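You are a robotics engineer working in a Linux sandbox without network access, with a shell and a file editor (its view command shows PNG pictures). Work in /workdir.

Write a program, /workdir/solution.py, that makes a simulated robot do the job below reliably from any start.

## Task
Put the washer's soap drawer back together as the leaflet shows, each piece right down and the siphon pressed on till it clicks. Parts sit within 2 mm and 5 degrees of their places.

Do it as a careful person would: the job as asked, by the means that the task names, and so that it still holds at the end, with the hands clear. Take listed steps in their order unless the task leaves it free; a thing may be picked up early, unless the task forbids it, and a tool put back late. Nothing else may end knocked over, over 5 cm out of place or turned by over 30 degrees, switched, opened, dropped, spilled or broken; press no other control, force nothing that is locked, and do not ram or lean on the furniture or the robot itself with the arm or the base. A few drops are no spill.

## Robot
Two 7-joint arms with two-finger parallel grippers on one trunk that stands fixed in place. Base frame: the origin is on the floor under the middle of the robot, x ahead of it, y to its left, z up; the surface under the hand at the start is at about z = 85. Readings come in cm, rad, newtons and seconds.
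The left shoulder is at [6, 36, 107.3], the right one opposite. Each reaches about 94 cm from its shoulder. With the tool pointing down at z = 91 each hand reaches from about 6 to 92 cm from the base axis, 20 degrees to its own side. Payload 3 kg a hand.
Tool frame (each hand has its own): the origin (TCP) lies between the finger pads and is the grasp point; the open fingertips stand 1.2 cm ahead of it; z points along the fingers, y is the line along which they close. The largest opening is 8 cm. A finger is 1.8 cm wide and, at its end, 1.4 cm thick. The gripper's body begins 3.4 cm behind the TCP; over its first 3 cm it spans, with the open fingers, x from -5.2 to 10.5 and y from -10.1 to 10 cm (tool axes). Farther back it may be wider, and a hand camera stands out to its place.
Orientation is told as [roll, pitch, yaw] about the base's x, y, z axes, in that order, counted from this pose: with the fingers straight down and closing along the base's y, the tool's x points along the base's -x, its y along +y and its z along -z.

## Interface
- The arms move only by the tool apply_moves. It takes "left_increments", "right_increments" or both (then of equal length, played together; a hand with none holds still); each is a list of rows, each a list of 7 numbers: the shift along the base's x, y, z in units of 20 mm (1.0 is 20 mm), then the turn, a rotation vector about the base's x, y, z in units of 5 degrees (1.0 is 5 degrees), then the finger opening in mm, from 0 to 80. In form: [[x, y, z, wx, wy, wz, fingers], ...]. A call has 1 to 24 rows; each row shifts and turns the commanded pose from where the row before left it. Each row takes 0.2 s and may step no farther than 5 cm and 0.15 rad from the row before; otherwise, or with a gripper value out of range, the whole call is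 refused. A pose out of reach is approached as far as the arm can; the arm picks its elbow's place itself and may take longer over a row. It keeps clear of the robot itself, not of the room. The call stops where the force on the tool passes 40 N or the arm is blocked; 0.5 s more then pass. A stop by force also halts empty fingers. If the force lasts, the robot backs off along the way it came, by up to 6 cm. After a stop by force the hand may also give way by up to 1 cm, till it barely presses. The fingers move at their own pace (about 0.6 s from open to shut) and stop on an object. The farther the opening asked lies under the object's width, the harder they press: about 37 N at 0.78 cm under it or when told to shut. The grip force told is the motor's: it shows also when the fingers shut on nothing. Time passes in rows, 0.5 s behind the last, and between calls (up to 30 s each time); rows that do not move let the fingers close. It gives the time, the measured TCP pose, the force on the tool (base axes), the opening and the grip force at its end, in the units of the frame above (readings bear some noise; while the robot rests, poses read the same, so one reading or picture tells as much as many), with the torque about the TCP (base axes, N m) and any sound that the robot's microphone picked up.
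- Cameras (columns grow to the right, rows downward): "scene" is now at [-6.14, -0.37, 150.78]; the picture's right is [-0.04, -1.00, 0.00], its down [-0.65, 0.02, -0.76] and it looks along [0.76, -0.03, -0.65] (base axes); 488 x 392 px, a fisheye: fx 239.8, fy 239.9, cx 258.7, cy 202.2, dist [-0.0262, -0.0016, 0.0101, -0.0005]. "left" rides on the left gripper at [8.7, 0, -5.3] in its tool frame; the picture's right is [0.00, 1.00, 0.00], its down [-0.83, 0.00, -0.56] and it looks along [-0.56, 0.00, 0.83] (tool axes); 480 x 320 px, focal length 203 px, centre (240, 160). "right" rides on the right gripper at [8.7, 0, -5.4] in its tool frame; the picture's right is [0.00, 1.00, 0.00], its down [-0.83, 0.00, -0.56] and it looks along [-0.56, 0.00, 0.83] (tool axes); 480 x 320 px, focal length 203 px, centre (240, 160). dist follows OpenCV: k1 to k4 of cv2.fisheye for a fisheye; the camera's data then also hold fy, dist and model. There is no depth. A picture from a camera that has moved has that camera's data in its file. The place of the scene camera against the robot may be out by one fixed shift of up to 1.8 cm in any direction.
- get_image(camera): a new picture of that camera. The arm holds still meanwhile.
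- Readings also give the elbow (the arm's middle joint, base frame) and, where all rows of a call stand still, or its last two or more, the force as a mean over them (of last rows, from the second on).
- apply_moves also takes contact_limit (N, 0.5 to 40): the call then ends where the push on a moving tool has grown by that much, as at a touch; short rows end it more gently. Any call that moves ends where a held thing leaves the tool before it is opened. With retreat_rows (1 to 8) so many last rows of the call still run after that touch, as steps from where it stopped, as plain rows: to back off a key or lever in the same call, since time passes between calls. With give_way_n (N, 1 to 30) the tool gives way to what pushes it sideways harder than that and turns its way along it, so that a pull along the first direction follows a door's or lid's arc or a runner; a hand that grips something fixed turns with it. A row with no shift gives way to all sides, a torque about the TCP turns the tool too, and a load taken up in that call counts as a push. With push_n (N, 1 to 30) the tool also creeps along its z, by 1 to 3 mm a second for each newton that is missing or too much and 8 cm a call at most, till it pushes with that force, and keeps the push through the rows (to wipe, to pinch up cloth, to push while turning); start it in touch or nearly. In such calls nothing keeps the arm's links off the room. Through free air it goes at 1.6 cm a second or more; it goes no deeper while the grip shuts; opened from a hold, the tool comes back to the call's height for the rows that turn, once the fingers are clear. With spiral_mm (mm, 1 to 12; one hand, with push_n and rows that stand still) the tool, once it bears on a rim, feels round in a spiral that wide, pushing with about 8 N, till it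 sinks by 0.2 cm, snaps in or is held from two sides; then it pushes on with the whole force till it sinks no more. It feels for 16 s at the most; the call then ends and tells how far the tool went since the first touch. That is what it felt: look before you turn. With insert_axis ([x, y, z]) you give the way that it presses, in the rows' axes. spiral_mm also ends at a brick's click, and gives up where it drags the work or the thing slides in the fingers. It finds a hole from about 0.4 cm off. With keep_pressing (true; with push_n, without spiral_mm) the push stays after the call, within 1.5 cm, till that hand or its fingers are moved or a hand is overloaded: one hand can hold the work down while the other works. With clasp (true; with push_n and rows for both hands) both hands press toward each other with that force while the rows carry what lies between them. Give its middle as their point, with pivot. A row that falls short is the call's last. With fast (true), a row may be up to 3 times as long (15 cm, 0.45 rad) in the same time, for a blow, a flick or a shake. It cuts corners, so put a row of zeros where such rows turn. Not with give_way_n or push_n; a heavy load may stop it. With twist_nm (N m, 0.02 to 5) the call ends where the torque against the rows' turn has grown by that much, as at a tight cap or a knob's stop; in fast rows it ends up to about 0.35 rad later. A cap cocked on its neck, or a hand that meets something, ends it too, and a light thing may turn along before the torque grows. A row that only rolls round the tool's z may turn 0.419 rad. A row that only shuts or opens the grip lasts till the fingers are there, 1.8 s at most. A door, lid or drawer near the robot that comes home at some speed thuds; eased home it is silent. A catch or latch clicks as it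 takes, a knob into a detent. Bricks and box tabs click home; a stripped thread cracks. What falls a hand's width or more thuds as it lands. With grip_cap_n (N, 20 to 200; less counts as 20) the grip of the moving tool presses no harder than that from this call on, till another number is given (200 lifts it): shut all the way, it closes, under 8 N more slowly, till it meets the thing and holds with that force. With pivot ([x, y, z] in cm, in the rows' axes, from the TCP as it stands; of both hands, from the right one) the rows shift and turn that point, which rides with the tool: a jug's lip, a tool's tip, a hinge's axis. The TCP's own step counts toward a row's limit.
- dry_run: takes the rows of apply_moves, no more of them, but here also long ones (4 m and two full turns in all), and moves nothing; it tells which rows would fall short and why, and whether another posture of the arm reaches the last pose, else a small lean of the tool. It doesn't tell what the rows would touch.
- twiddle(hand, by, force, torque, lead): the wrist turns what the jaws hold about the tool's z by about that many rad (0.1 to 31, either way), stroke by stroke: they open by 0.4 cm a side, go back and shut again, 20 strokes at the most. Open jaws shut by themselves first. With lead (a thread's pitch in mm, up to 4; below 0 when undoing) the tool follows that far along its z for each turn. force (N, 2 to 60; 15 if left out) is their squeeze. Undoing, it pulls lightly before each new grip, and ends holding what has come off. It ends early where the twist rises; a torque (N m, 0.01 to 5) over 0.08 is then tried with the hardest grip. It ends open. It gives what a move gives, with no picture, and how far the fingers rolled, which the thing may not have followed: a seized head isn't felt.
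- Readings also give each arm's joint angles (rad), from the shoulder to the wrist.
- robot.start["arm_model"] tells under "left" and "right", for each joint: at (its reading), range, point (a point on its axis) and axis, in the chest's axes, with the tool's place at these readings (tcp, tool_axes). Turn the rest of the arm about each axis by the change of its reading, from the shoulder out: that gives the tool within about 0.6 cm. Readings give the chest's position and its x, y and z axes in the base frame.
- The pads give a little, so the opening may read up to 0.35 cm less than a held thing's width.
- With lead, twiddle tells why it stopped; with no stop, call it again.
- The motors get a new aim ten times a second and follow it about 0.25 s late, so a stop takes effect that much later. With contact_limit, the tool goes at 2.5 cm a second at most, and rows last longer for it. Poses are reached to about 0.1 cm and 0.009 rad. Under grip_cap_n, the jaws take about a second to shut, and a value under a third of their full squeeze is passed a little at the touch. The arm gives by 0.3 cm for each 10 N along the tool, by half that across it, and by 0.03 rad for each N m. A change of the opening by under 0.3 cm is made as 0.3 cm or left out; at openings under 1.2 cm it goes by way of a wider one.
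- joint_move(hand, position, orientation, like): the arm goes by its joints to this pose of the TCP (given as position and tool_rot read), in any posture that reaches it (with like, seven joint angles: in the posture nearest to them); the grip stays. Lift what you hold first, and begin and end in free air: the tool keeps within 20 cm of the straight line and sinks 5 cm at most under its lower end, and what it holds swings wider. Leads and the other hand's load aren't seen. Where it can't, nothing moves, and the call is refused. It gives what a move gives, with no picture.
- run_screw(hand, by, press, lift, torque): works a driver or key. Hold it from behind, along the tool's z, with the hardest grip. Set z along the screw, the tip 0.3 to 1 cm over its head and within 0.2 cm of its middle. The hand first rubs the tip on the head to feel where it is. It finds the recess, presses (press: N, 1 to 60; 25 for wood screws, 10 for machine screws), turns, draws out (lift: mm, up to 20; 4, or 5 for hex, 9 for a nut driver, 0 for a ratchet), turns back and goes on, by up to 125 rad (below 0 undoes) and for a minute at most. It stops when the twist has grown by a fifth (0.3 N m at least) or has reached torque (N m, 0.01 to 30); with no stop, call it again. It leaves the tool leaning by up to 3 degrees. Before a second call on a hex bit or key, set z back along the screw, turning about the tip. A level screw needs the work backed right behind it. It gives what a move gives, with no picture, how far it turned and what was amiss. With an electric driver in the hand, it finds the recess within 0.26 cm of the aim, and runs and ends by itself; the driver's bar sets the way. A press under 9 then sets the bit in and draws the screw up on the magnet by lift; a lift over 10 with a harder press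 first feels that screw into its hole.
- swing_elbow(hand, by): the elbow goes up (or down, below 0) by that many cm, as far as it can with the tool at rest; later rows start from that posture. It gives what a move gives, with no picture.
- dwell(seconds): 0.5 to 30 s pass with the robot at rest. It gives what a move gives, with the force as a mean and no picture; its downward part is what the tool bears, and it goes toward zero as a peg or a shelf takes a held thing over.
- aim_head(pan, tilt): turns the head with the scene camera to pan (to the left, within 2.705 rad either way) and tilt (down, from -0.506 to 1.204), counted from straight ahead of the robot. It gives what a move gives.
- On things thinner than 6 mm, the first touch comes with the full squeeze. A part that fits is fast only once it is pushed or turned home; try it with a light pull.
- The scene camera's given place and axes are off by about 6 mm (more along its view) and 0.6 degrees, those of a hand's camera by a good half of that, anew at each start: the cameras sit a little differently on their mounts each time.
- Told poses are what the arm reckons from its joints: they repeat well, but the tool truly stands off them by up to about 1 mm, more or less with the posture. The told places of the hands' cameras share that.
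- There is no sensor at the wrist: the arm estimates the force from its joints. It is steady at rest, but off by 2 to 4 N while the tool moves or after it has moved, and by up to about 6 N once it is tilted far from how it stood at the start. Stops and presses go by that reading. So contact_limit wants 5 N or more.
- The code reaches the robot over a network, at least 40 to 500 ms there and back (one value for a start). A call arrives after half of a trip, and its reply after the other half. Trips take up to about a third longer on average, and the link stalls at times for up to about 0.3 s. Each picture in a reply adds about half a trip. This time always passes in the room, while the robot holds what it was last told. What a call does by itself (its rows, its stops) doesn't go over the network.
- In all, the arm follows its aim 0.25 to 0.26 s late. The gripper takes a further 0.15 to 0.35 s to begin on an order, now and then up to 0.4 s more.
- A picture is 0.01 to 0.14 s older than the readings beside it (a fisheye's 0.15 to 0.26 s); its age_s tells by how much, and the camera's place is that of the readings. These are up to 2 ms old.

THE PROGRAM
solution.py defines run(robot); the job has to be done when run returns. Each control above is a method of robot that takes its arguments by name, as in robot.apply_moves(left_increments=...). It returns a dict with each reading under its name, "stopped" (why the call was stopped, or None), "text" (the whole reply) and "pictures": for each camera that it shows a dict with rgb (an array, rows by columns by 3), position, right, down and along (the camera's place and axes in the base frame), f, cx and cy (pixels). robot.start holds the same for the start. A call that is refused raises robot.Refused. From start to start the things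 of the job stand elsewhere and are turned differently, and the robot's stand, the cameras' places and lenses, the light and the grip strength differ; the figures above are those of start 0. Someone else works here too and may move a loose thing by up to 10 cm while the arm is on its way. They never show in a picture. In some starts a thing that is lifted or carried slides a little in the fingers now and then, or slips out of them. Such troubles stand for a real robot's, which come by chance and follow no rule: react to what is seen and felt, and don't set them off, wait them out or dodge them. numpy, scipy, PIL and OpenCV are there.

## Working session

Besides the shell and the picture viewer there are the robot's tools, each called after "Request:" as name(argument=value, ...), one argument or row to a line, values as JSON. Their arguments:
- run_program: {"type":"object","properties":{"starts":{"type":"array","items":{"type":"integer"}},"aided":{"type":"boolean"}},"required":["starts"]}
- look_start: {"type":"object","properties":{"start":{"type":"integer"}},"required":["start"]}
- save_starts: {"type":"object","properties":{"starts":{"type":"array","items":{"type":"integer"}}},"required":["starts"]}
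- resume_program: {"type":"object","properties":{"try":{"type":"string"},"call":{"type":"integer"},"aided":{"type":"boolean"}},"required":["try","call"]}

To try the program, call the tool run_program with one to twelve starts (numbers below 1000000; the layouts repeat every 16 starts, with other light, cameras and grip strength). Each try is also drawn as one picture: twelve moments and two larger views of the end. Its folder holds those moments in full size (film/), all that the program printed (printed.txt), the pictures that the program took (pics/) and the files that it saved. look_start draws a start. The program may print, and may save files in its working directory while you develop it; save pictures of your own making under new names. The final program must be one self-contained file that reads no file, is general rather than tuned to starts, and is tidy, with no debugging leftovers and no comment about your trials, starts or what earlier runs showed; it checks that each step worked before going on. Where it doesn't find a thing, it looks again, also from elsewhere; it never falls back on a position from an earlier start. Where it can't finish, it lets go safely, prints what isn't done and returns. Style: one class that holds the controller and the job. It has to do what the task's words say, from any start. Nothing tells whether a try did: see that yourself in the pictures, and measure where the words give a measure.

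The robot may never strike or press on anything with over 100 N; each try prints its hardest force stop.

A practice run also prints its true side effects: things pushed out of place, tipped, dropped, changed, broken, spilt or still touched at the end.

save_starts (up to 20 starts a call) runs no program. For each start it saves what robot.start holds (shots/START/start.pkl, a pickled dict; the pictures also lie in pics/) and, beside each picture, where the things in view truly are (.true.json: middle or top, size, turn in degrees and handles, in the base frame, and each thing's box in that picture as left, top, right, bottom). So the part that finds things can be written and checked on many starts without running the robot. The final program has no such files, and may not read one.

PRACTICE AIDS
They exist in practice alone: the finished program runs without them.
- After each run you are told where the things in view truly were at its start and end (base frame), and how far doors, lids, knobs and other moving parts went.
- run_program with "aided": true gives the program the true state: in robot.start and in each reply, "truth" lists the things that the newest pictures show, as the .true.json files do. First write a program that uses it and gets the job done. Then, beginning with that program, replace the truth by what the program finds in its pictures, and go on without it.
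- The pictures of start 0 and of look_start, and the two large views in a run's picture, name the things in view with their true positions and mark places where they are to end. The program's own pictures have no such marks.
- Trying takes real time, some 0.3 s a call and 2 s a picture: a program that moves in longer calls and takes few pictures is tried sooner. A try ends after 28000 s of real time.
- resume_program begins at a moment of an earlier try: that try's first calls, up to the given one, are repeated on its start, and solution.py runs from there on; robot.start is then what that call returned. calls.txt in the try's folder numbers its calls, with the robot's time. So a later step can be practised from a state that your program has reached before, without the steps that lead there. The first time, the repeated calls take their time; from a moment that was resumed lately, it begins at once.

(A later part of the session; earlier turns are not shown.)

View /workdir/v/a.png

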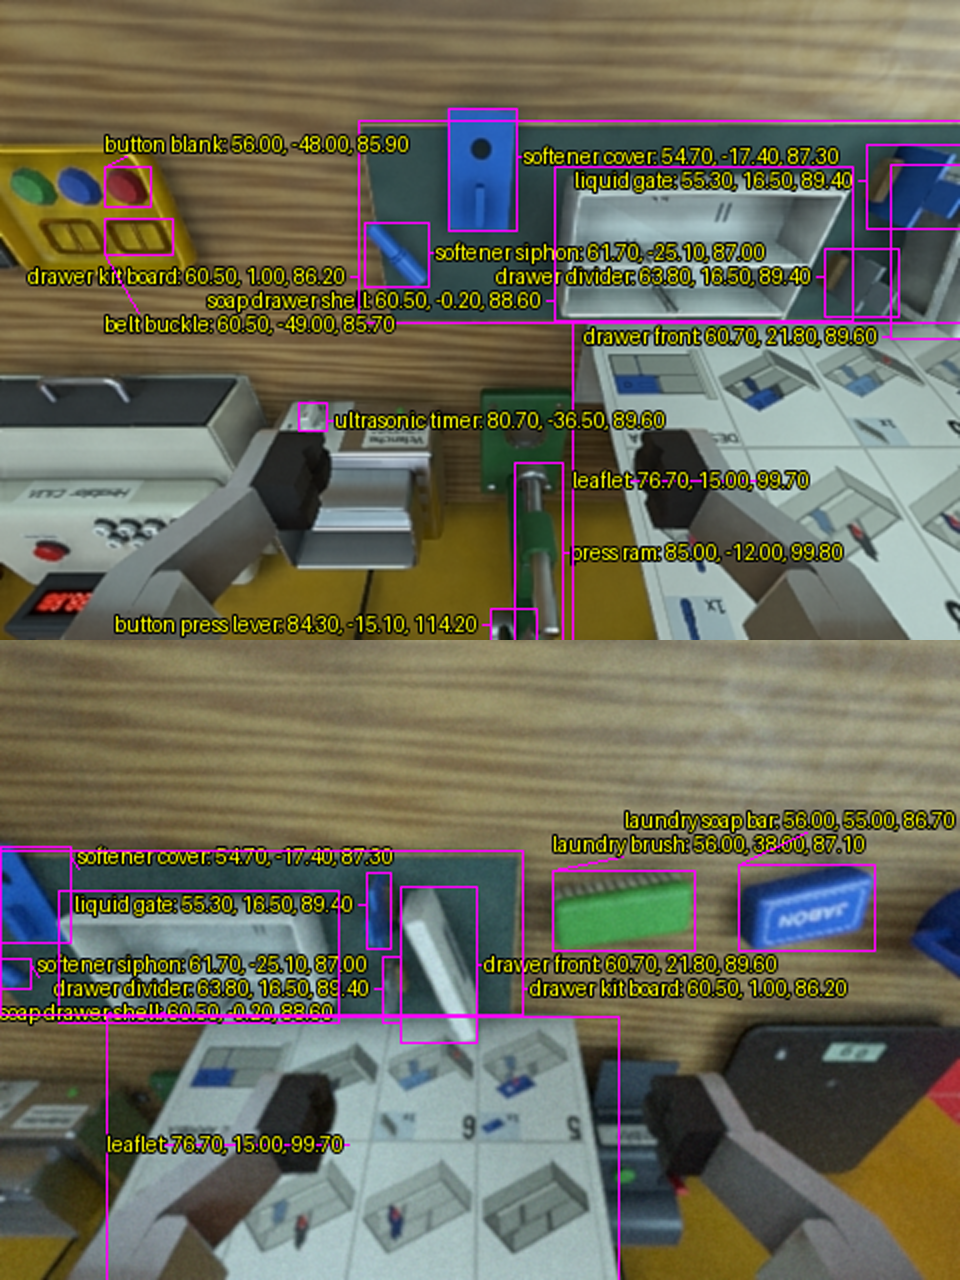

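```bash
cd /workdir; cat > base.py <<'E'
import numpy as np, pickle
from scipy.spatial.transform import Rotation as Rot
R0=np.diag([-1.,1.,-1.])
def rpy(r=0,p=0,y=0): return Rot.from_euler('xyz',[r,p,y],degrees=True).as_matrix()@R0
def rz(a): return Rot.from_euler('z',a,degrees=True).as_matrix()
CAM=np.array([8.7,0,-5.35]); 
CR=np.array([[0,1,0],[-0.8275,0,-0.5615],[-0.5615,0,0.8275]]).T
class B:
    def __init__(s,robot):
        s.r=robot; s.last=robot.start; s.n=0
        s.gap={h:min(80,robot.start[h+'_finger_gap']*10) for h in('left','right')}
        s.truth={}
        s.note(robot.start)
    def note(s,o):
        if 'left_position' in o: s.last=o
        for t in o.get('truth',[]) if not isinstance(o.get('truth'),dict) else o['truth'].get('things',[]): s.truth[t['name']]=t
        return o
    def pose(s,h):
        return np.array(s.last[h+'_position']),Rot.from_euler('xyz',s.last[h+'_tool_rot']).as_matrix()@R0
    def rows(s,h,p,R,gap=None,step=4.0,turn=0.13,frm=None):
        p0,Ra=frm or s.pose(h)
        if p is None:p=p0
        if R is None:R=Ra
        d=np.array(p)-p0; w=Rot.from_matrix(R@Ra.T).as_rotvec()
        n=max(1,int(np.ceil(max(np.linalg.norm(d)/step,np.linalg.norm(w)/turn))))
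        if gap is not None:s.gap[h]=gap
        return [list(d/n/2)+list(np.degrees(w)/n/5)+[s.gap[h]]]*n
    def go(s,h,p=None,R=None,gap=None,step=4.0,turn=0.13,**k):
        rows=s.rows(h,p,R,gap,step,turn)
        for i in range(0,len(rows),24):
            o=s.note(s.r.apply_moves(**{h+'_increments':rows[i:i+24]},**k))
            if o['stopped']: print('STOP',o['stopped']); break
        q,Q=s.pose(h)
        print(h,'->',np.round(p,2) if p is not None else None,'at',q,s.last[h+'_tool_rot'],'F',o[h+'_force'],'gap',o[h+'_finger_gap'],o[h+'_grip_force'],list(o['pictures'].keys()) if o.get('pictures') else None)
        return o
    def view(s,h,target,R,dist):
        c=np.array(target)-dist*(R@CR[:,2]); return s.go(h,c-R@CAM,R)
    def snap(s,c,name=None):
        o=s.r.get_image(camera=c); s.note(o)
        pickle.dump((o['pictures'][c],s.pose(c) if c!='scene' else None,dict(s.truth)),open(f'{name or s.n}.pkl','wb')); s.n+=1
        return o
E
cat > e1.py <<'E'
def run(robot):
    b=B(robot)
    print(robot.start.get('truth'))
    b.go('right',[45,-35,118])
    L=np.array(b.truth['leaflet']['centre'])
    b.go('left',[45,20,115])
    R=rpy(0,-33,0)
    o=b.view('left',L+[-1,0,2],R,27); print(o['text'])
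    o=b.snap('left','all'); print(o.keys()); print(o['text'])
    for z in (5.5,-7):
        R=rpy(0,-33 if z>0 else -22,0)
        for y in (15,5,-5,-15):
            b.view('left',L+[-1+z*.3,y,z+0],R,15.5)
            b.snap('left',f'p_{z}_{y}')
E
cat base.py e1.py > solution.py
```

```text
(no output)
```

Request:
run_program(
  starts=[0],
  aided=true,
)

```text
start 0: the program ran to its end; ended at 16 s after 20 calls; force stops 0; side effects: none; picture: runs/003_start0/film.png
truly, at the start (base frame, cm): liquid gate middle [50.3, 11.5, 89.4], turned -90.0 degrees; drawer divider middle [58.8, 11.5, 89.4], turned -90.0 degrees; softener cover middle [66.2, -31.9, 86.8], turned 20.0 degrees; drawer front middle [49.9, 19.7, 89.6], turned 135.0 degrees; softener siphon middle [53.3, -25.0, 87.0], turned 168.0 degrees; button press lever middle [79.3, -20.1, 114.2], turned to -0.0 degrees (shut 0.0, open 45.0); leaflet middle [71.7, 10.0, 99.7], turned -90.0 degrees; laundry brush middle [51.0, 33.0, 87.1], turned -80.0 degrees; press ram middle [80.0, -17.0, 99.8], slid to -0.0 (shut 0.0, open 5.2); soap drawer shell middle [55.5, -5.2, 88.6], turned -90.0 degrees; drawer kit board middle [55.5, -4.0, 86.2], turned -90.0 degrees; laundry soap bar middle [51.0, 50.0, 86.7], turned -75.0 degrees; ultrasonic timer middle [75.7, -41.5, 89.6], turned to 0.0 degrees (shut 0.0, open 270.0); laundry scale tare button middle [68.7, 54.6, 88.1], slid to -0.0 (shut 0.0, open 0.2)
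truly, at the end (base frame, cm): drawer divider middle [58.8, 11.5, 89.4], turned -90.0 degrees; softener cover middle [66.2, -31.9, 86.8], turned 20.0 degrees; drawer front middle [49.9, 19.7, 89.6], turned 135.0 degrees; softener siphon middle [53.3, -25.0, 87.0], turned 168.0 degrees; soap drawer shell middle [55.5, -5.2, 88.6], turned -90.0 degrees; leaflet middle [71.7, 10.0, 99.7], turned -90.0 degrees; drawer kit board middle [55.5, -4.0, 86.2], turned -90.0 degrees; press ram middle [80.0, -17.0, 99.8], slid to -0.0 (shut 0.0, open 5.2); button press lever middle [79.3, -20.1, 114.2], turned to -0.0 degrees (shut 0.0, open 45.0); button blank middle [51.0, -53.0, 85.9], turned -90.0 degrees; belt buckle middle [55.5, -54.0, 85.7], turned -90.0 degrees; ultrasonic timer middle [75.7, -41.5, 89.6], turned to 0.0 degrees (shut 0.0, open 270.0); button blank middle [51.0, -57.0, 85.9], turned -90.0 degrees; button tray middle [53.0, -57.0, 86.2], turned -90.0 degrees; button blank middle [51.0, -61.0, 85.9], turned -90.0 degrees; belt buckle middle [55.5, -60.0, 85.7], turned -90.0 degrees
truly, parts that move: button press lever turns from 0 (shut) to 45 (open) degrees: -0 at the start, -0 to -0 on the way, -0 at the end; press ram slides from 0 (shut) to 52 (open) mm: -0 at the start, -0 to -0 on the way, -0 at the end; ultrasonic timer turns from 0 (shut) to 270 (open) degrees: 0 at the start, 0 to 0 on the way, 0 at the end; laundry scale tare button slides from 0 (shut) to 2 (open) mm: -0 at the start, -0 to -0 on the way, -0 at the end; printer switch turns from 0 (shut) to 50 (open) degrees: -0 at the start, -0 to -0 on the way, -0 at the end; print key slides from 0 (shut) to 3 (open) mm: -0 at the start, -0 to -0 on the way, -0 at the end
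{'name': 'ultrasonic timer', 'centre': [75.7, -41.5, 89.6], 'handles': [[75.0, -41.5, 89.6]], 'moves': 'turns', 'axis': [1.0, 0.0, 0.0], 'pivot': [77.0, -41.5, 89.6], 'now': 0.0, 'shut_open': [0.0, 270.0]}, {'name': 'laundry scale tare button', 'centre': [68.7, 54.6, 88.1], 'handles': [[68.7, 54.6, 88.3]], 'moves': 'slides', 'axis': [0.0, 0.0, -1.0], 'now': -0.0, 'shut_open': [0.0, 0.2]}]
right -> [ 45 -35 118] at [ 44.99 -34.94 117.92] [0.002, -0.002, 0.0] F [0.0, 0.5, 0.6] gap 8.01 0.0 None
left -> [ 45  20 115] at [ 44.96  19.98 114.94] [0.0, -0.004, 0.0] F [-0.8, 2.6, 0.6] gap 8.01 0.0 None
left -> [ 56.03  10.   112.43] at [ 56.01   9.94 112.53] [0.004, -0.566, 0.004] F [0.0, 3.1, 0.7] gap 8.01 0.1 None
time: 4.3
left_position: [56.01, 9.94, 112.53]
left_tool_rot: [0.004, -0.566, 0.004]
left_force: [0.0, 3.1, 0.7]
left_torque: [-0.31, -0.09, -0.28]
left_finger_gap: 8.01
left_grip_force: 0.1
left_joint angles: [0.115, -0.206, 0.387, 2.314, -0.377, 0.553, 0.796]
left_elbow: [6.6, 32.79, 139.81]
right_position: [45.01, -34.94, 117.96]
right_tool_rot: [0.0, 0.0, 0.0]
right_force: [-0.7, 2.5, 0.6]
right_torque: [-0.43, -0.05, -0.03]
right_finger_gap: 8.01
right_grip_force: 0.1
right_joint angles: [0.099, -0.538, -0.059, 2.32, -0.031, 1.36, 0.056]
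right_elbow: [-3.0, -37.4, 138.69]
left joints allow a turn about the tool's z of: [4.538, -2.269]
chest position: [-0.01, 0.02, 107.31]
chest axes: [[1.0, 0.0, 0.0002], [0.0, 1.0, -0.0001], [-0.0002, 0.0001, 1.0]]
head pan, tilt: [-0.037, 0.709]
dict_keys(['stopped', 'text', 'taken', 'truth', 'pictures'])
taken
left -> [ 68.28  25.   111.47] at [ 68.33  25.03 111.53] [-0.009, -0.581, -0.002] F [-0.2, 2.0, -1.0] gap 8.01 0.1 None
left -> [ 68.28  15.   111.47] at [ 68.2   14.99 111.41] [0.002, -0.574, 0.0] F [1.1, 3.5, -1.0] gap 8.01 0.0 None
left -> [ 68.28   5.   111.47] at [ 68.3    5.01 111.45] [0.003, -0.58, 0.002] F [-1.8, 2.9, 0.1] gap 8.01 0.1 None
left -> [ 68.28  -5.   111.47] at [ 68.3   -4.97 111.48] [0.003, -0.578, -0.007] F [-1.3, 4.4, -0.5] gap 8.01 0.1 None
left -> [65.8  25.   99.63] at [65.75 24.93 99.68] [-0.002, -0.384, 0.002] F [-0.4, 2.6, -0.6] gap 8.01 0.0 None
left -> [65.8  15.   99.63] at [65.85 15.06 99.61] [0.002, -0.382, 0.003] F [-1.5, 1.5, -0.2] gap 8.01 0.0 None
left -> [65.8   5.   99.63] at [65.73  5.   99.55] [0.002, -0.382, 0.003] F [-0.8, 2.0, -0.2] gap 8.01 0.0 None
left -> [65.8  -5.   99.63] at [65.81 -5.03 99.71] [0.002, -0.382, -0.003] F [-1.0, 1.4, 1.3] gap 8.01 0.0 None
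```

```bash
cd /workdir; ls runs/003_start0 runs/003_start0/*/; cat runs/003_start0/calls.txt | head -8; cat > mont.py <<'E'
import sys,pickle,cv2,numpy as np
def load(f):
    if f.endswith('.pkl'): return pickle.load(open(f,'rb'))[0]['rgb'][...,::-1]
    return cv2.imread(f)
def mont(fs,cols=2,sc=1.5,rot=True,out='v/a.png',crop=None):
    ims=[]
    for f in fs:
        im=load(f) if isinstance(f,str) else f
        if crop: im=im[crop[1]:crop[3],crop[0]:crop[2]]
        if rot: im=im[::-1,::-1]
        im=cv2.resize(np.ascontiguousarray(im),None,fx=sc,fy=sc,interpolation=cv2.INTER_CUBIC)
        if isinstance(f,str): cv2.putText(im,f.split('/')[-1],(4,14),0,0.5,(0,255,255),1)
        ims.append(im)
    H=max(i.shape[0] for i in ims);W=max(i.shape[1] for i in ims)
    ims=[cv2.copyMakeBorder(i,0,H-i.shape[0],0,W-i.shape[1],0) for i in ims]
    while len(ims)%cols: ims.append(np.zeros_like(ims[0]))
    cv2.imwrite(out,np.vstack([np.hstack(ims[i:i+cols]) for i in range(0,len(ims),cols)]))
if __name__=='__main__':
    mont(sys.argv[4:],int(sys.argv[1]),float(sys.argv[2]),bool(int(sys.argv[3])))
E
cd runs/003_start0; cd ../..; python3 mont.py 1 3 1 runs/003_start0/all.pkl
```

```text
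runs/003_start0:
all.pkl
calls.txt
film
film.png
p_-7_-15.pkl
p_-7_-5.pkl
p_-7_15.pkl
p_-7_5.pkl
p_5.5_-15.pkl
p_5.5_-5.pkl
p_5.5_15.pkl
p_5.5_5.pkl
pics
printed.txt
solution.py

runs/003_start0/film/:
00_0s.png
01_0s.png
02_6s.png
03_6s.png
04_6s.png
05_6s.png
06_12s.png
07_12s.png
08_12s.png
09_12s.png
10_16s.png
11_16s.png

runs/003_start0/pics/:
000_left.json
000_left.png
000_right.json
000_right.png
000_scene.json
000_scene.png
004_left.json
004_left.png
007_left.json
007_left.png
009_left.json
009_left.png
011_left.json
011_left.png
013_left.json
013_left.png
016_left.json
016_left.png
018_left.json
018_left.png
020_left.json
020_left.png
022_left.json
022_left.png
1 1.6 s apply_moves
2 2.7 s apply_moves
3 4.3 s apply_moves
4 4.4 s get_image
5 6.0 s apply_moves
6 6.1 s get_image
7 7.3 s apply_moves
8 7.4 s get_image
```

View /workdir/v/a.png

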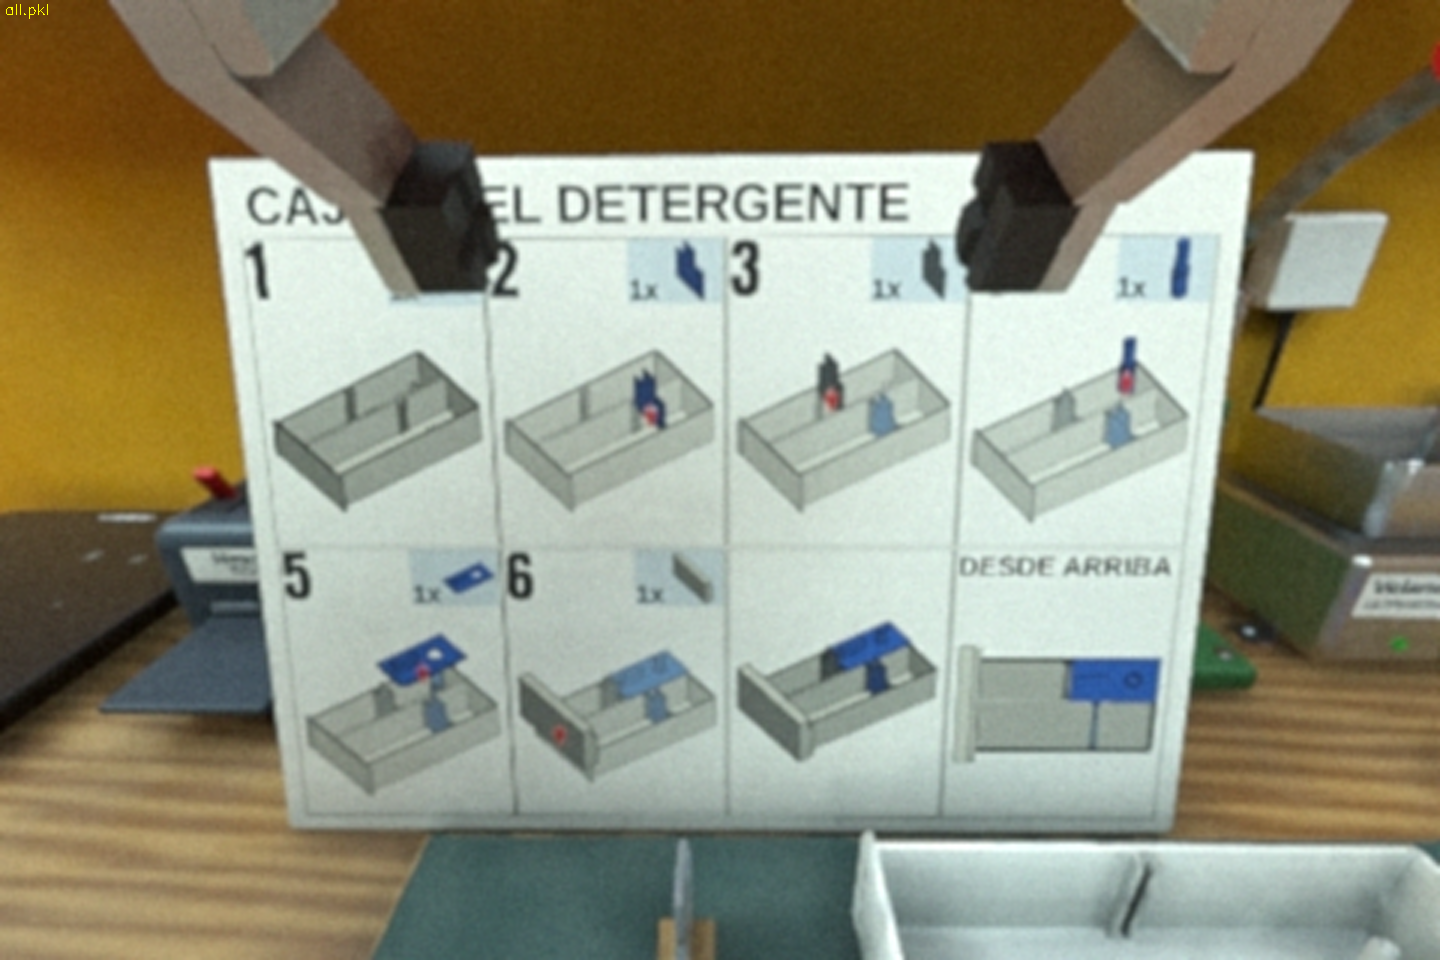

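```bash
cd /workdir; python3 -c "
from mont import *
d='runs/003_start0/'
mont([d+f'p_{z}_{y}.pkl' for z in (5.5,-7) for y in (15,5,-5,-15)],4,2.4,True,crop=(155,65,325,275))
"
```

```text
(no output)
```

View /workdir/v/a.png

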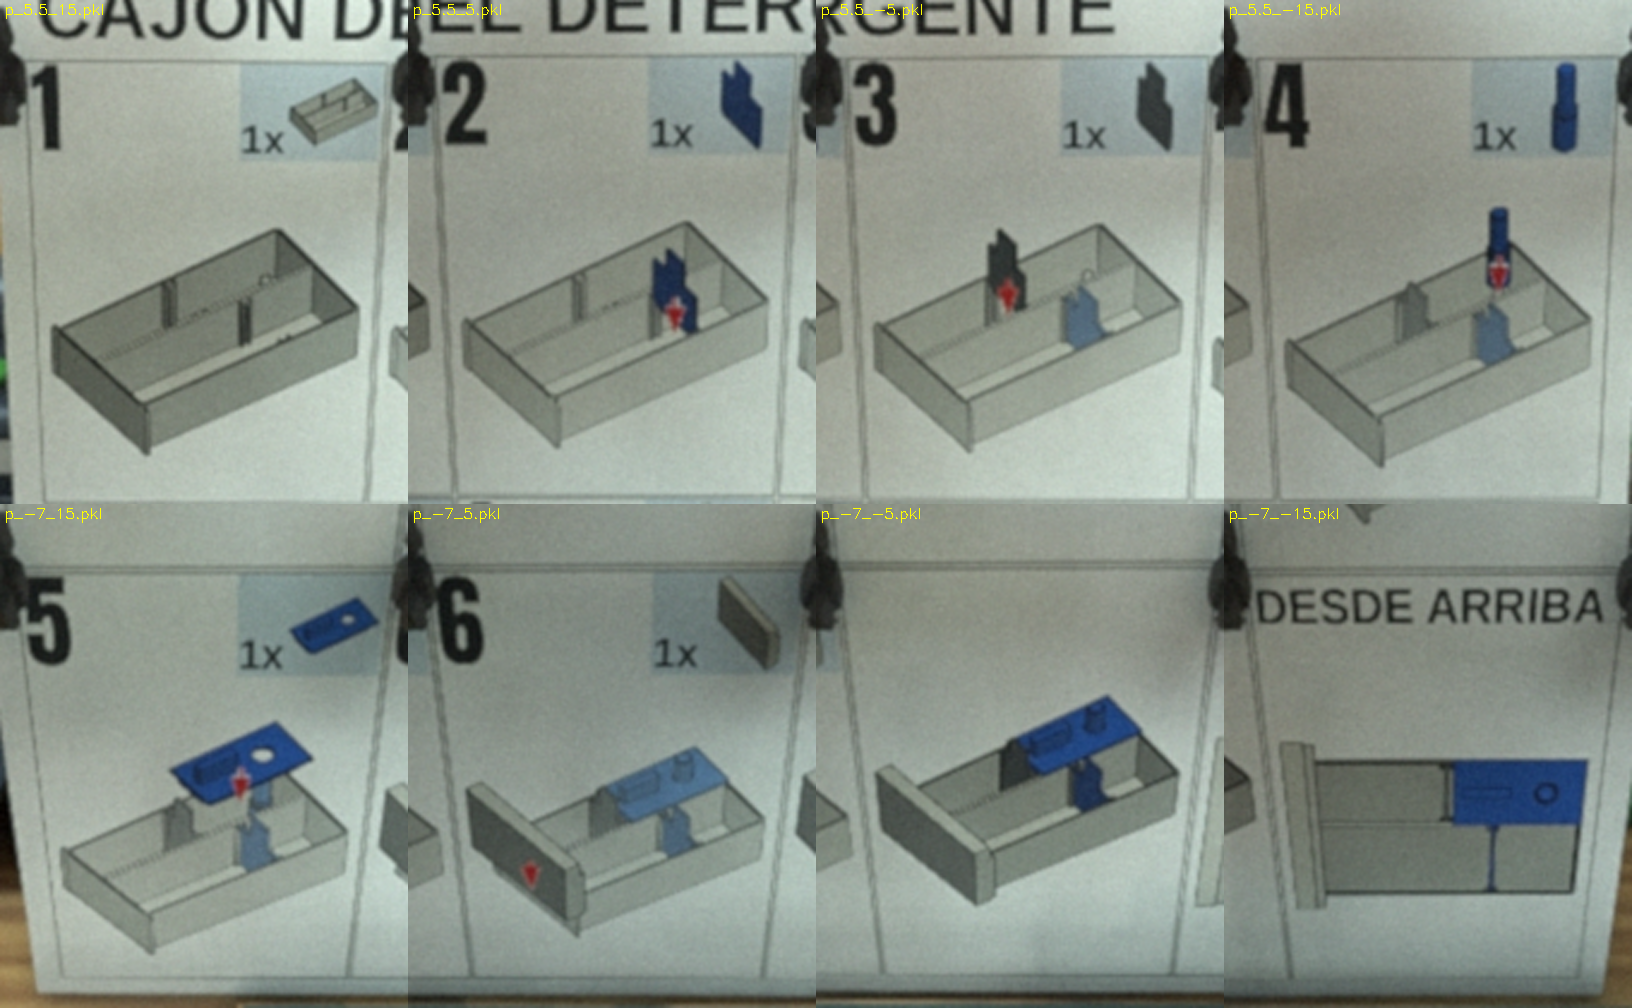

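```bash
cd /workdir; cat > e2.py <<'E'
def run(robot):
    b=B(robot)
    T={k:np.array(v['centre']) for k,v in b.truth.items()}
    S=T['soap drawer shell']
    b.go('right',[45,-40,118])
    b.go('left',[45,20,112])
    def shot(h,name,t,p,y,d):
        b.view(h,t,rz(y)@rpy(0,p,0),d); b.snap(h,name)
    F=T['drawer front']
    shot('left','f_top',F+[0,0,3.5],30,0,13)
    shot('left','f_a',F,-10,45,16)
    shot('left','f_b',F,-10,-45,19)
    shot('left','f_c',F,0,-100,19)
    shot('left','f_d',F,-10,-135,16)
    b.go('left',[50,20,110],rpy(0,0,-60))
    shot('left','g_top',T['liquid gate']+[4,0,3.3],30,0,13)
    shot('left','g_a',T['liquid gate']+[2,0,1],-10,-80,17)
    b.go('left',[50,10,108],rpy(0,0,0))
    shot('left','g_b',T['liquid gate']+[2,0,1],-10,70,17)
    for y in (8,3,-2,-7):
        shot('left',f's_top{y}',S+[0,y,2.5],30,0,13)
    shot('left','s_a',S+[0,-4,0],-5,0,17)
    shot('left','s_b',S+[0,6,0],-5,0,17)
    shot('left','s_c',S+[0,8,0],-5,-80,17)
    shot('left','s_d',S+[0,-4,0],0,-90,17)
    b.go('left',[45,30,115],rpy())
    C=T['softener cover'];P=T['softener siphon']
    shot('right','c_top',C,30,0,13)
    shot('right','c_a',C,-10,20,14)
    shot('right','c_b',C,-25,-70,14)
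    shot('right','c_c',C,-25,110,14)
    b.go('right',[55,-25,105],rpy(0,0,60))
    shot('right','p_top',P,30,0,13)
    shot('right','p_a',P,-25,-12,13)
    shot('right','p_b',P,-15,78,14)
    shot('right','p_c',P,-10,168,14)
    b.go('right',[55,-20,105],rpy(0,0,90))
    shot('right','s_e',S+[0,-6,0],0,90,17)
E
cat base.py e2.py > solution.py
```

```text
(no output)
```

Request:
run_program(
  starts=[0],
  aided=true,
)

```text
start 0: the program ran to its end; ended at 76 s after 57 calls; force stops 1, the hardest at 40 N; side effects: none; picture: runs/004_start0/film.png
truly, at the start (base frame, cm): liquid gate middle [50.3, 11.5, 89.4], turned -90.0 degrees; drawer divider middle [58.8, 11.5, 89.4], turned -90.0 degrees; softener cover middle [66.2, -31.9, 86.8], turned 20.0 degrees; drawer front middle [49.9, 19.7, 89.6], turned 135.0 degrees; softener siphon middle [53.3, -25.0, 87.0], turned 168.0 degrees; button press lever middle [79.3, -20.1, 114.2], turned to -0.0 degrees (shut 0.0, open 45.0); leaflet middle [71.7, 10.0, 99.7], turned -90.0 degrees; laundry brush middle [51.0, 33.0, 87.1], turned -80.0 degrees; press ram middle [80.0, -17.0, 99.8], slid to -0.0 (shut 0.0, open 5.2); soap drawer shell middle [55.5, -5.2, 88.6], turned -90.0 degrees; drawer kit board middle [55.5, -4.0, 86.2], turned -90.0 degrees; laundry soap bar middle [51.0, 50.0, 86.7], turned -75.0 degrees; ultrasonic timer middle [75.7, -41.5, 89.6], turned to 0.0 degrees (shut 0.0, open 270.0); laundry scale tare button middle [68.7, 54.6, 88.1], slid to -0.0 (shut 0.0, open 0.2)
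truly, at the end (base frame, cm): liquid gate middle [50.3, 11.5, 89.4], turned -90.0 degrees; drawer divider middle [58.8, 11.5, 89.4], turned -90.0 degrees; softener cover middle [66.2, -31.9, 86.8], turned 20.0 degrees; drawer front middle [49.9, 19.7, 89.6], turned 135.0 degrees; softener siphon middle [53.3, -25.0, 87.0], turned 168.0 degrees; soap drawer shell middle [55.5, -5.2, 88.6], turned -90.0 degrees; drawer kit board middle [55.5, -4.0, 86.2], turned -90.0 degrees; leaflet middle [72.3, 9.6, 99.7], turned -87.0 degrees; laundry brush middle [51.0, 33.0, 87.1], turned -80.0 degrees; button press lever middle [79.3, -20.1, 114.2], turned to -0.0 degrees (shut 0.0, open 45.0); laundry soap bar middle [51.0, 50.0, 86.7], turned -75.0 degrees; ultrasonic timer middle [75.7, -41.5, 89.6], turned to 0.0 degrees (shut 0.0, open 270.0); button blank middle [51.0, -53.0, 85.9], turned -90.0 degrees; belt buckle middle [55.5, -54.0, 85.7], turned -90.0 degrees; plastic jug middle [53.0, 65.9, 91.3], turned 90.0 degrees
truly, parts that move: button press lever turns from 0 (shut) to 45 (open) degrees: -0 at the start, -0 to -0 on the way, -0 at the end; press ram slides from 0 (shut) to 52 (open) mm: -0 at the start, -0 to -0 on the way, -0 at the end; ultrasonic timer turns from 0 (shut) to 270 (open) degrees: 0 at the start, 0 to 0 on the way, 0 at the end; laundry scale tare button slides from 0 (shut) to 2 (open) mm: -0 at the start, -0 to -0 on the way, -0 at the end; till key 1 slides from 0 (shut) to 3 (open) mm: -0 at the start, -0 to -0 on the way, -0 at the end; till key 4 slides from 0 (shut) to 3 (open) mm: -0 at the start, -0 to -0 on the way, -0 at the end; till key 2 slides from 0 (shut) to 3 (open) mm: -0 at the start, -0 to -0 on the way, -0 at the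 end; till key 7 slides from 0 (shut) to 3 (open) mm: -0 at the start, -0 to -0 on the way, -0 at the end
5 -2.2  94.99] [0.005, 0.526, -0.003] F [-1.5, 0.2, 1.6] gap 8.01 0.0 None
left -> [59.42 -7.2  95.08] at [59.41 -7.24 95.13] [0.004, 0.522, 0.0] F [-0.5, 2.3, 2.2] gap 8.01 0.1 None
left -> [ 59.42 -12.2   95.08] at [ 59.36 -11.56  95.11] [-0.007, 0.525, 0.002] F [-1.1, 1.9, 2.6] gap 8.01 0.1 None
left -> [53.9  -9.2  97.21] at [53.96 -9.12 97.09] [0.002, -0.089, 0.002] F [-1.3, 1.6, -0.2] gap 8.01 0.1 None
left -> [53.9   0.8  97.21] at [53.8   0.8  97.29] [-0.001, -0.086, -0.002] F [0.2, 1.7, 1.0] gap 8.01 0.1 None
left -> [55.22  4.38 97.21] at [55.3   4.39 97.18] [0.005, -0.086, -1.396] F [-2.2, 0.8, -0.3] gap 8.01 0.0 None
left -> [55.5  -8.35 97.32] at [55.47 -8.39 97.25] [-0.002, 0.0, -1.569] F [0.5, 2.5, 0.4] gap 8.01 0.1 None
left -> [ 45  30 115] at [ 44.9   30.   115.15] [0.0, 0.0, 0.002] F [-0.2, 0.9, 0.7] gap 8.01 0.0 None
STOP stopped in row 10 (right hand): the force on the tool passed its limit at 40 N (the readings are from after the stop); the commanded pose is now the measured one
right -> [ 70.12 -31.9   90.78] at [ 69.69 -32.02  91.16] [0.002, 0.518, -0.004] F [-0.1, 0.8, 1.1] gap 8.01 0.1 None
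right -> [ 65.96 -31.99  93.09] at [ 65.95 -32.04  93.18] [-0.003, -0.176, 0.351] F [-0.8, 0.5, 1.1] gap 8.01 0.0 None
right -> [ 65.56 -30.14  92.81] at [ 65.49 -30.09  92.79] [0.0, -0.43, -1.227] F [-0.3, -0.6, -0.3] gap 8.01 0.1 None
STOP stopped in row 8 (right hand): the arm was blocked; the commanded pose is now the measured one
right -> [ 66.84 -33.66  92.81] at [ 65.67 -31.04  92.51] [-0.007, -0.431, -2.045] F [-1.0, 0.4, -0.9] gap 8.01 0.0 None
STOP stopped in row 2 (right hand): the arm was blocked; the commanded pose is now the measured one
right -> [ 55 -25 105] at [ 65.46 -30.93  92.67] [-0.023, -0.435, -1.977] F [-1.6, -0.6, -1.0] gap 8.01 0.0 None
right -> [ 57.22 -25.    90.98] at [ 57.31 -24.97  91.  ] [0.007, 0.525, 0.007] F [1.3, 0.0, 0.3] gap 8.01 0.1 None
right -> [ 52.31 -24.79  92.49] at [ 52.23 -24.77  92.46] [0.002, -0.441, -0.22] F [-0.9, 0.2, 2.3] gap 8.01 0.1 None
right -> [ 53.13 -25.79  93.24] at [ 53.18 -25.86  93.24] [0.0, -0.257, 1.37] F [-1.4, 0.2, 2.5] gap 8.01 0.1 None
right -> [ 53.55 -25.05  93.29] at [ 53.61 -25.07  93.26] [0.0, -0.176, 2.93] F [-2.0, -1.1, -0.2] gap 8.01 0.2 None
right -> [ 55 -20 105] at [ 55.05 -20.03 105.05] [0.0, -0.005, 1.564] F [-2.8, -0.9, -0.7] gap 8.01 0.0 None
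right -> [ 55.5  -12.05  97.32] at [ 55.45 -12.11  97.29] [-0.004, 0.009, 1.574] F [-1.8, -1.4, -0.5] gap 8.01 0.0 None
```

```bash
cd /workdir; head -20 runs/004_start0/printed.txt; python3 -c "
from mont import *
d='runs/004_start0/'
mont([d+n+'.pkl' for n in 'f_top f_a f_b f_c f_d g_top'.split()],2,1.7,True)
mont([d+n+'.pkl' for n in 's_top8 s_top3 s_top-2 s_top-7 s_a s_b'.split()],2,1.7,True,out='v/b.png')
"
```

```text
right -> [ 45 -40 118] at [ 45.01 -40.02 117.98] [0.002, 0.0, 0.0] F [1.1, 0.6, 0.3] gap 8.01 0.0 None
left -> [ 45  20 112] at [ 44.99  19.98 111.99] [0.0, -0.002, 0.0] F [0.2, 1.3, 0.2] gap 8.01 0.0 None
left -> [53.82 19.7  97.08] at [53.89 19.61 97.1 ] [0.002, 0.522, 0.002] F [-1.4, 0.6, 1.7] gap 8.01 0.1 None
left -> [48.73 18.53 97.32] at [48.76 18.61 97.34] [-0.009, -0.173, 0.784] F [-0.2, 1.4, -0.1] gap 8.01 0.0 None
left -> [47.26 22.34 99.47] at [47.24 22.38 99.41] [0.01, -0.178, -0.785] F [-0.5, 1.7, -1.0] gap 8.01 0.1 None
left -> [50.24 21.64 99.97] at [50.2  21.75 99.96] [-0.001, 0.007, -1.747] F [0.2, 0.9, 0.4] gap 8.01 0.0 None
left -> [51.07 20.87 97.32] at [51.07 20.79 97.35] [-0.002, -0.18, -2.358] F [-1.4, 2.5, 2.0] gap 8.01 0.1 None
left -> [ 50  20 110] at [ 49.9   20.11 110.  ] [0.0, 0.0, -1.042] F [0.1, 1.1, 1.2] gap 8.01 0.0 None
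left -> [58.22 11.5  96.68] at [58.2  11.42 96.69] [0.0, 0.529, 0.0] F [-0.9, 1.1, 1.8] gap 8.01 0.0 None
left -> [51.89 13.81 98.84] at [51.83 13.82 98.84] [0.007, -0.18, -1.403] F [-1.9, 0.4, 0.7] gap 8.01 0.1 None
left -> [ 50  10 108] at [ 50.01   9.93 107.97] [-0.002, 0.002, 0.005] F [0.3, 2.4, 0.7] gap 8.01 0.1 None
left -> [51.5   9.3  98.84] at [51.53  9.41 98.83] [-0.002, -0.18, 1.225] F [-1.1, 2.9, 2.1] gap 8.01 0.0 None
left -> [59.42  2.8  95.08] at [59.35  2.79 95.18] [-0.007, 0.525, -0.003] F [0.0, 2.5, 1.7] gap 8.01 0.1 None
left -> [59.42 -2.2  95.08] at [59.45 -2.2  94.99] [0.005, 0.526, -0.003] F [-1.5, 0.2, 1.6] gap 8.01 0.0 None
left -> [59.42 -7.2  95.08] at [59.41 -7.24 95.13] [0.004, 0.522, 0.0] F [-0.5, 2.3, 2.2] gap 8.01 0.1 None
left -> [ 59.42 -12.2   95.08] at [ 59.36 -11.56  95.11] [-0.007, 0.525, 0.002] F [-1.1, 1.9, 2.6] gap 8.01 0.1 None
left -> [53.9  -9.2  97.21] at [53.96 -9.12 97.09] [0.002, -0.089, 0.002] F [-1.3, 1.6, -0.2] gap 8.01 0.1 None
left -> [53.9   0.8  97.21] at [53.8   0.8  97.29] [-0.001, -0.086, -0.002] F [0.2, 1.7, 1.0] gap 8.01 0.1 None
left -> [55.22  4.38 97.21] at [55.3   4.39 97.18] [0.005, -0.086, -1.396] F [-2.2, 0.8, -0.3] gap 8.01 0.0 None
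left -> [55.5  -8.35 97.32] at [55.47 -8.39 97.25] [-0.002, 0.0, -1.569] F [0.5, 2.5, 0.4] gap 8.01 0.1 None
```

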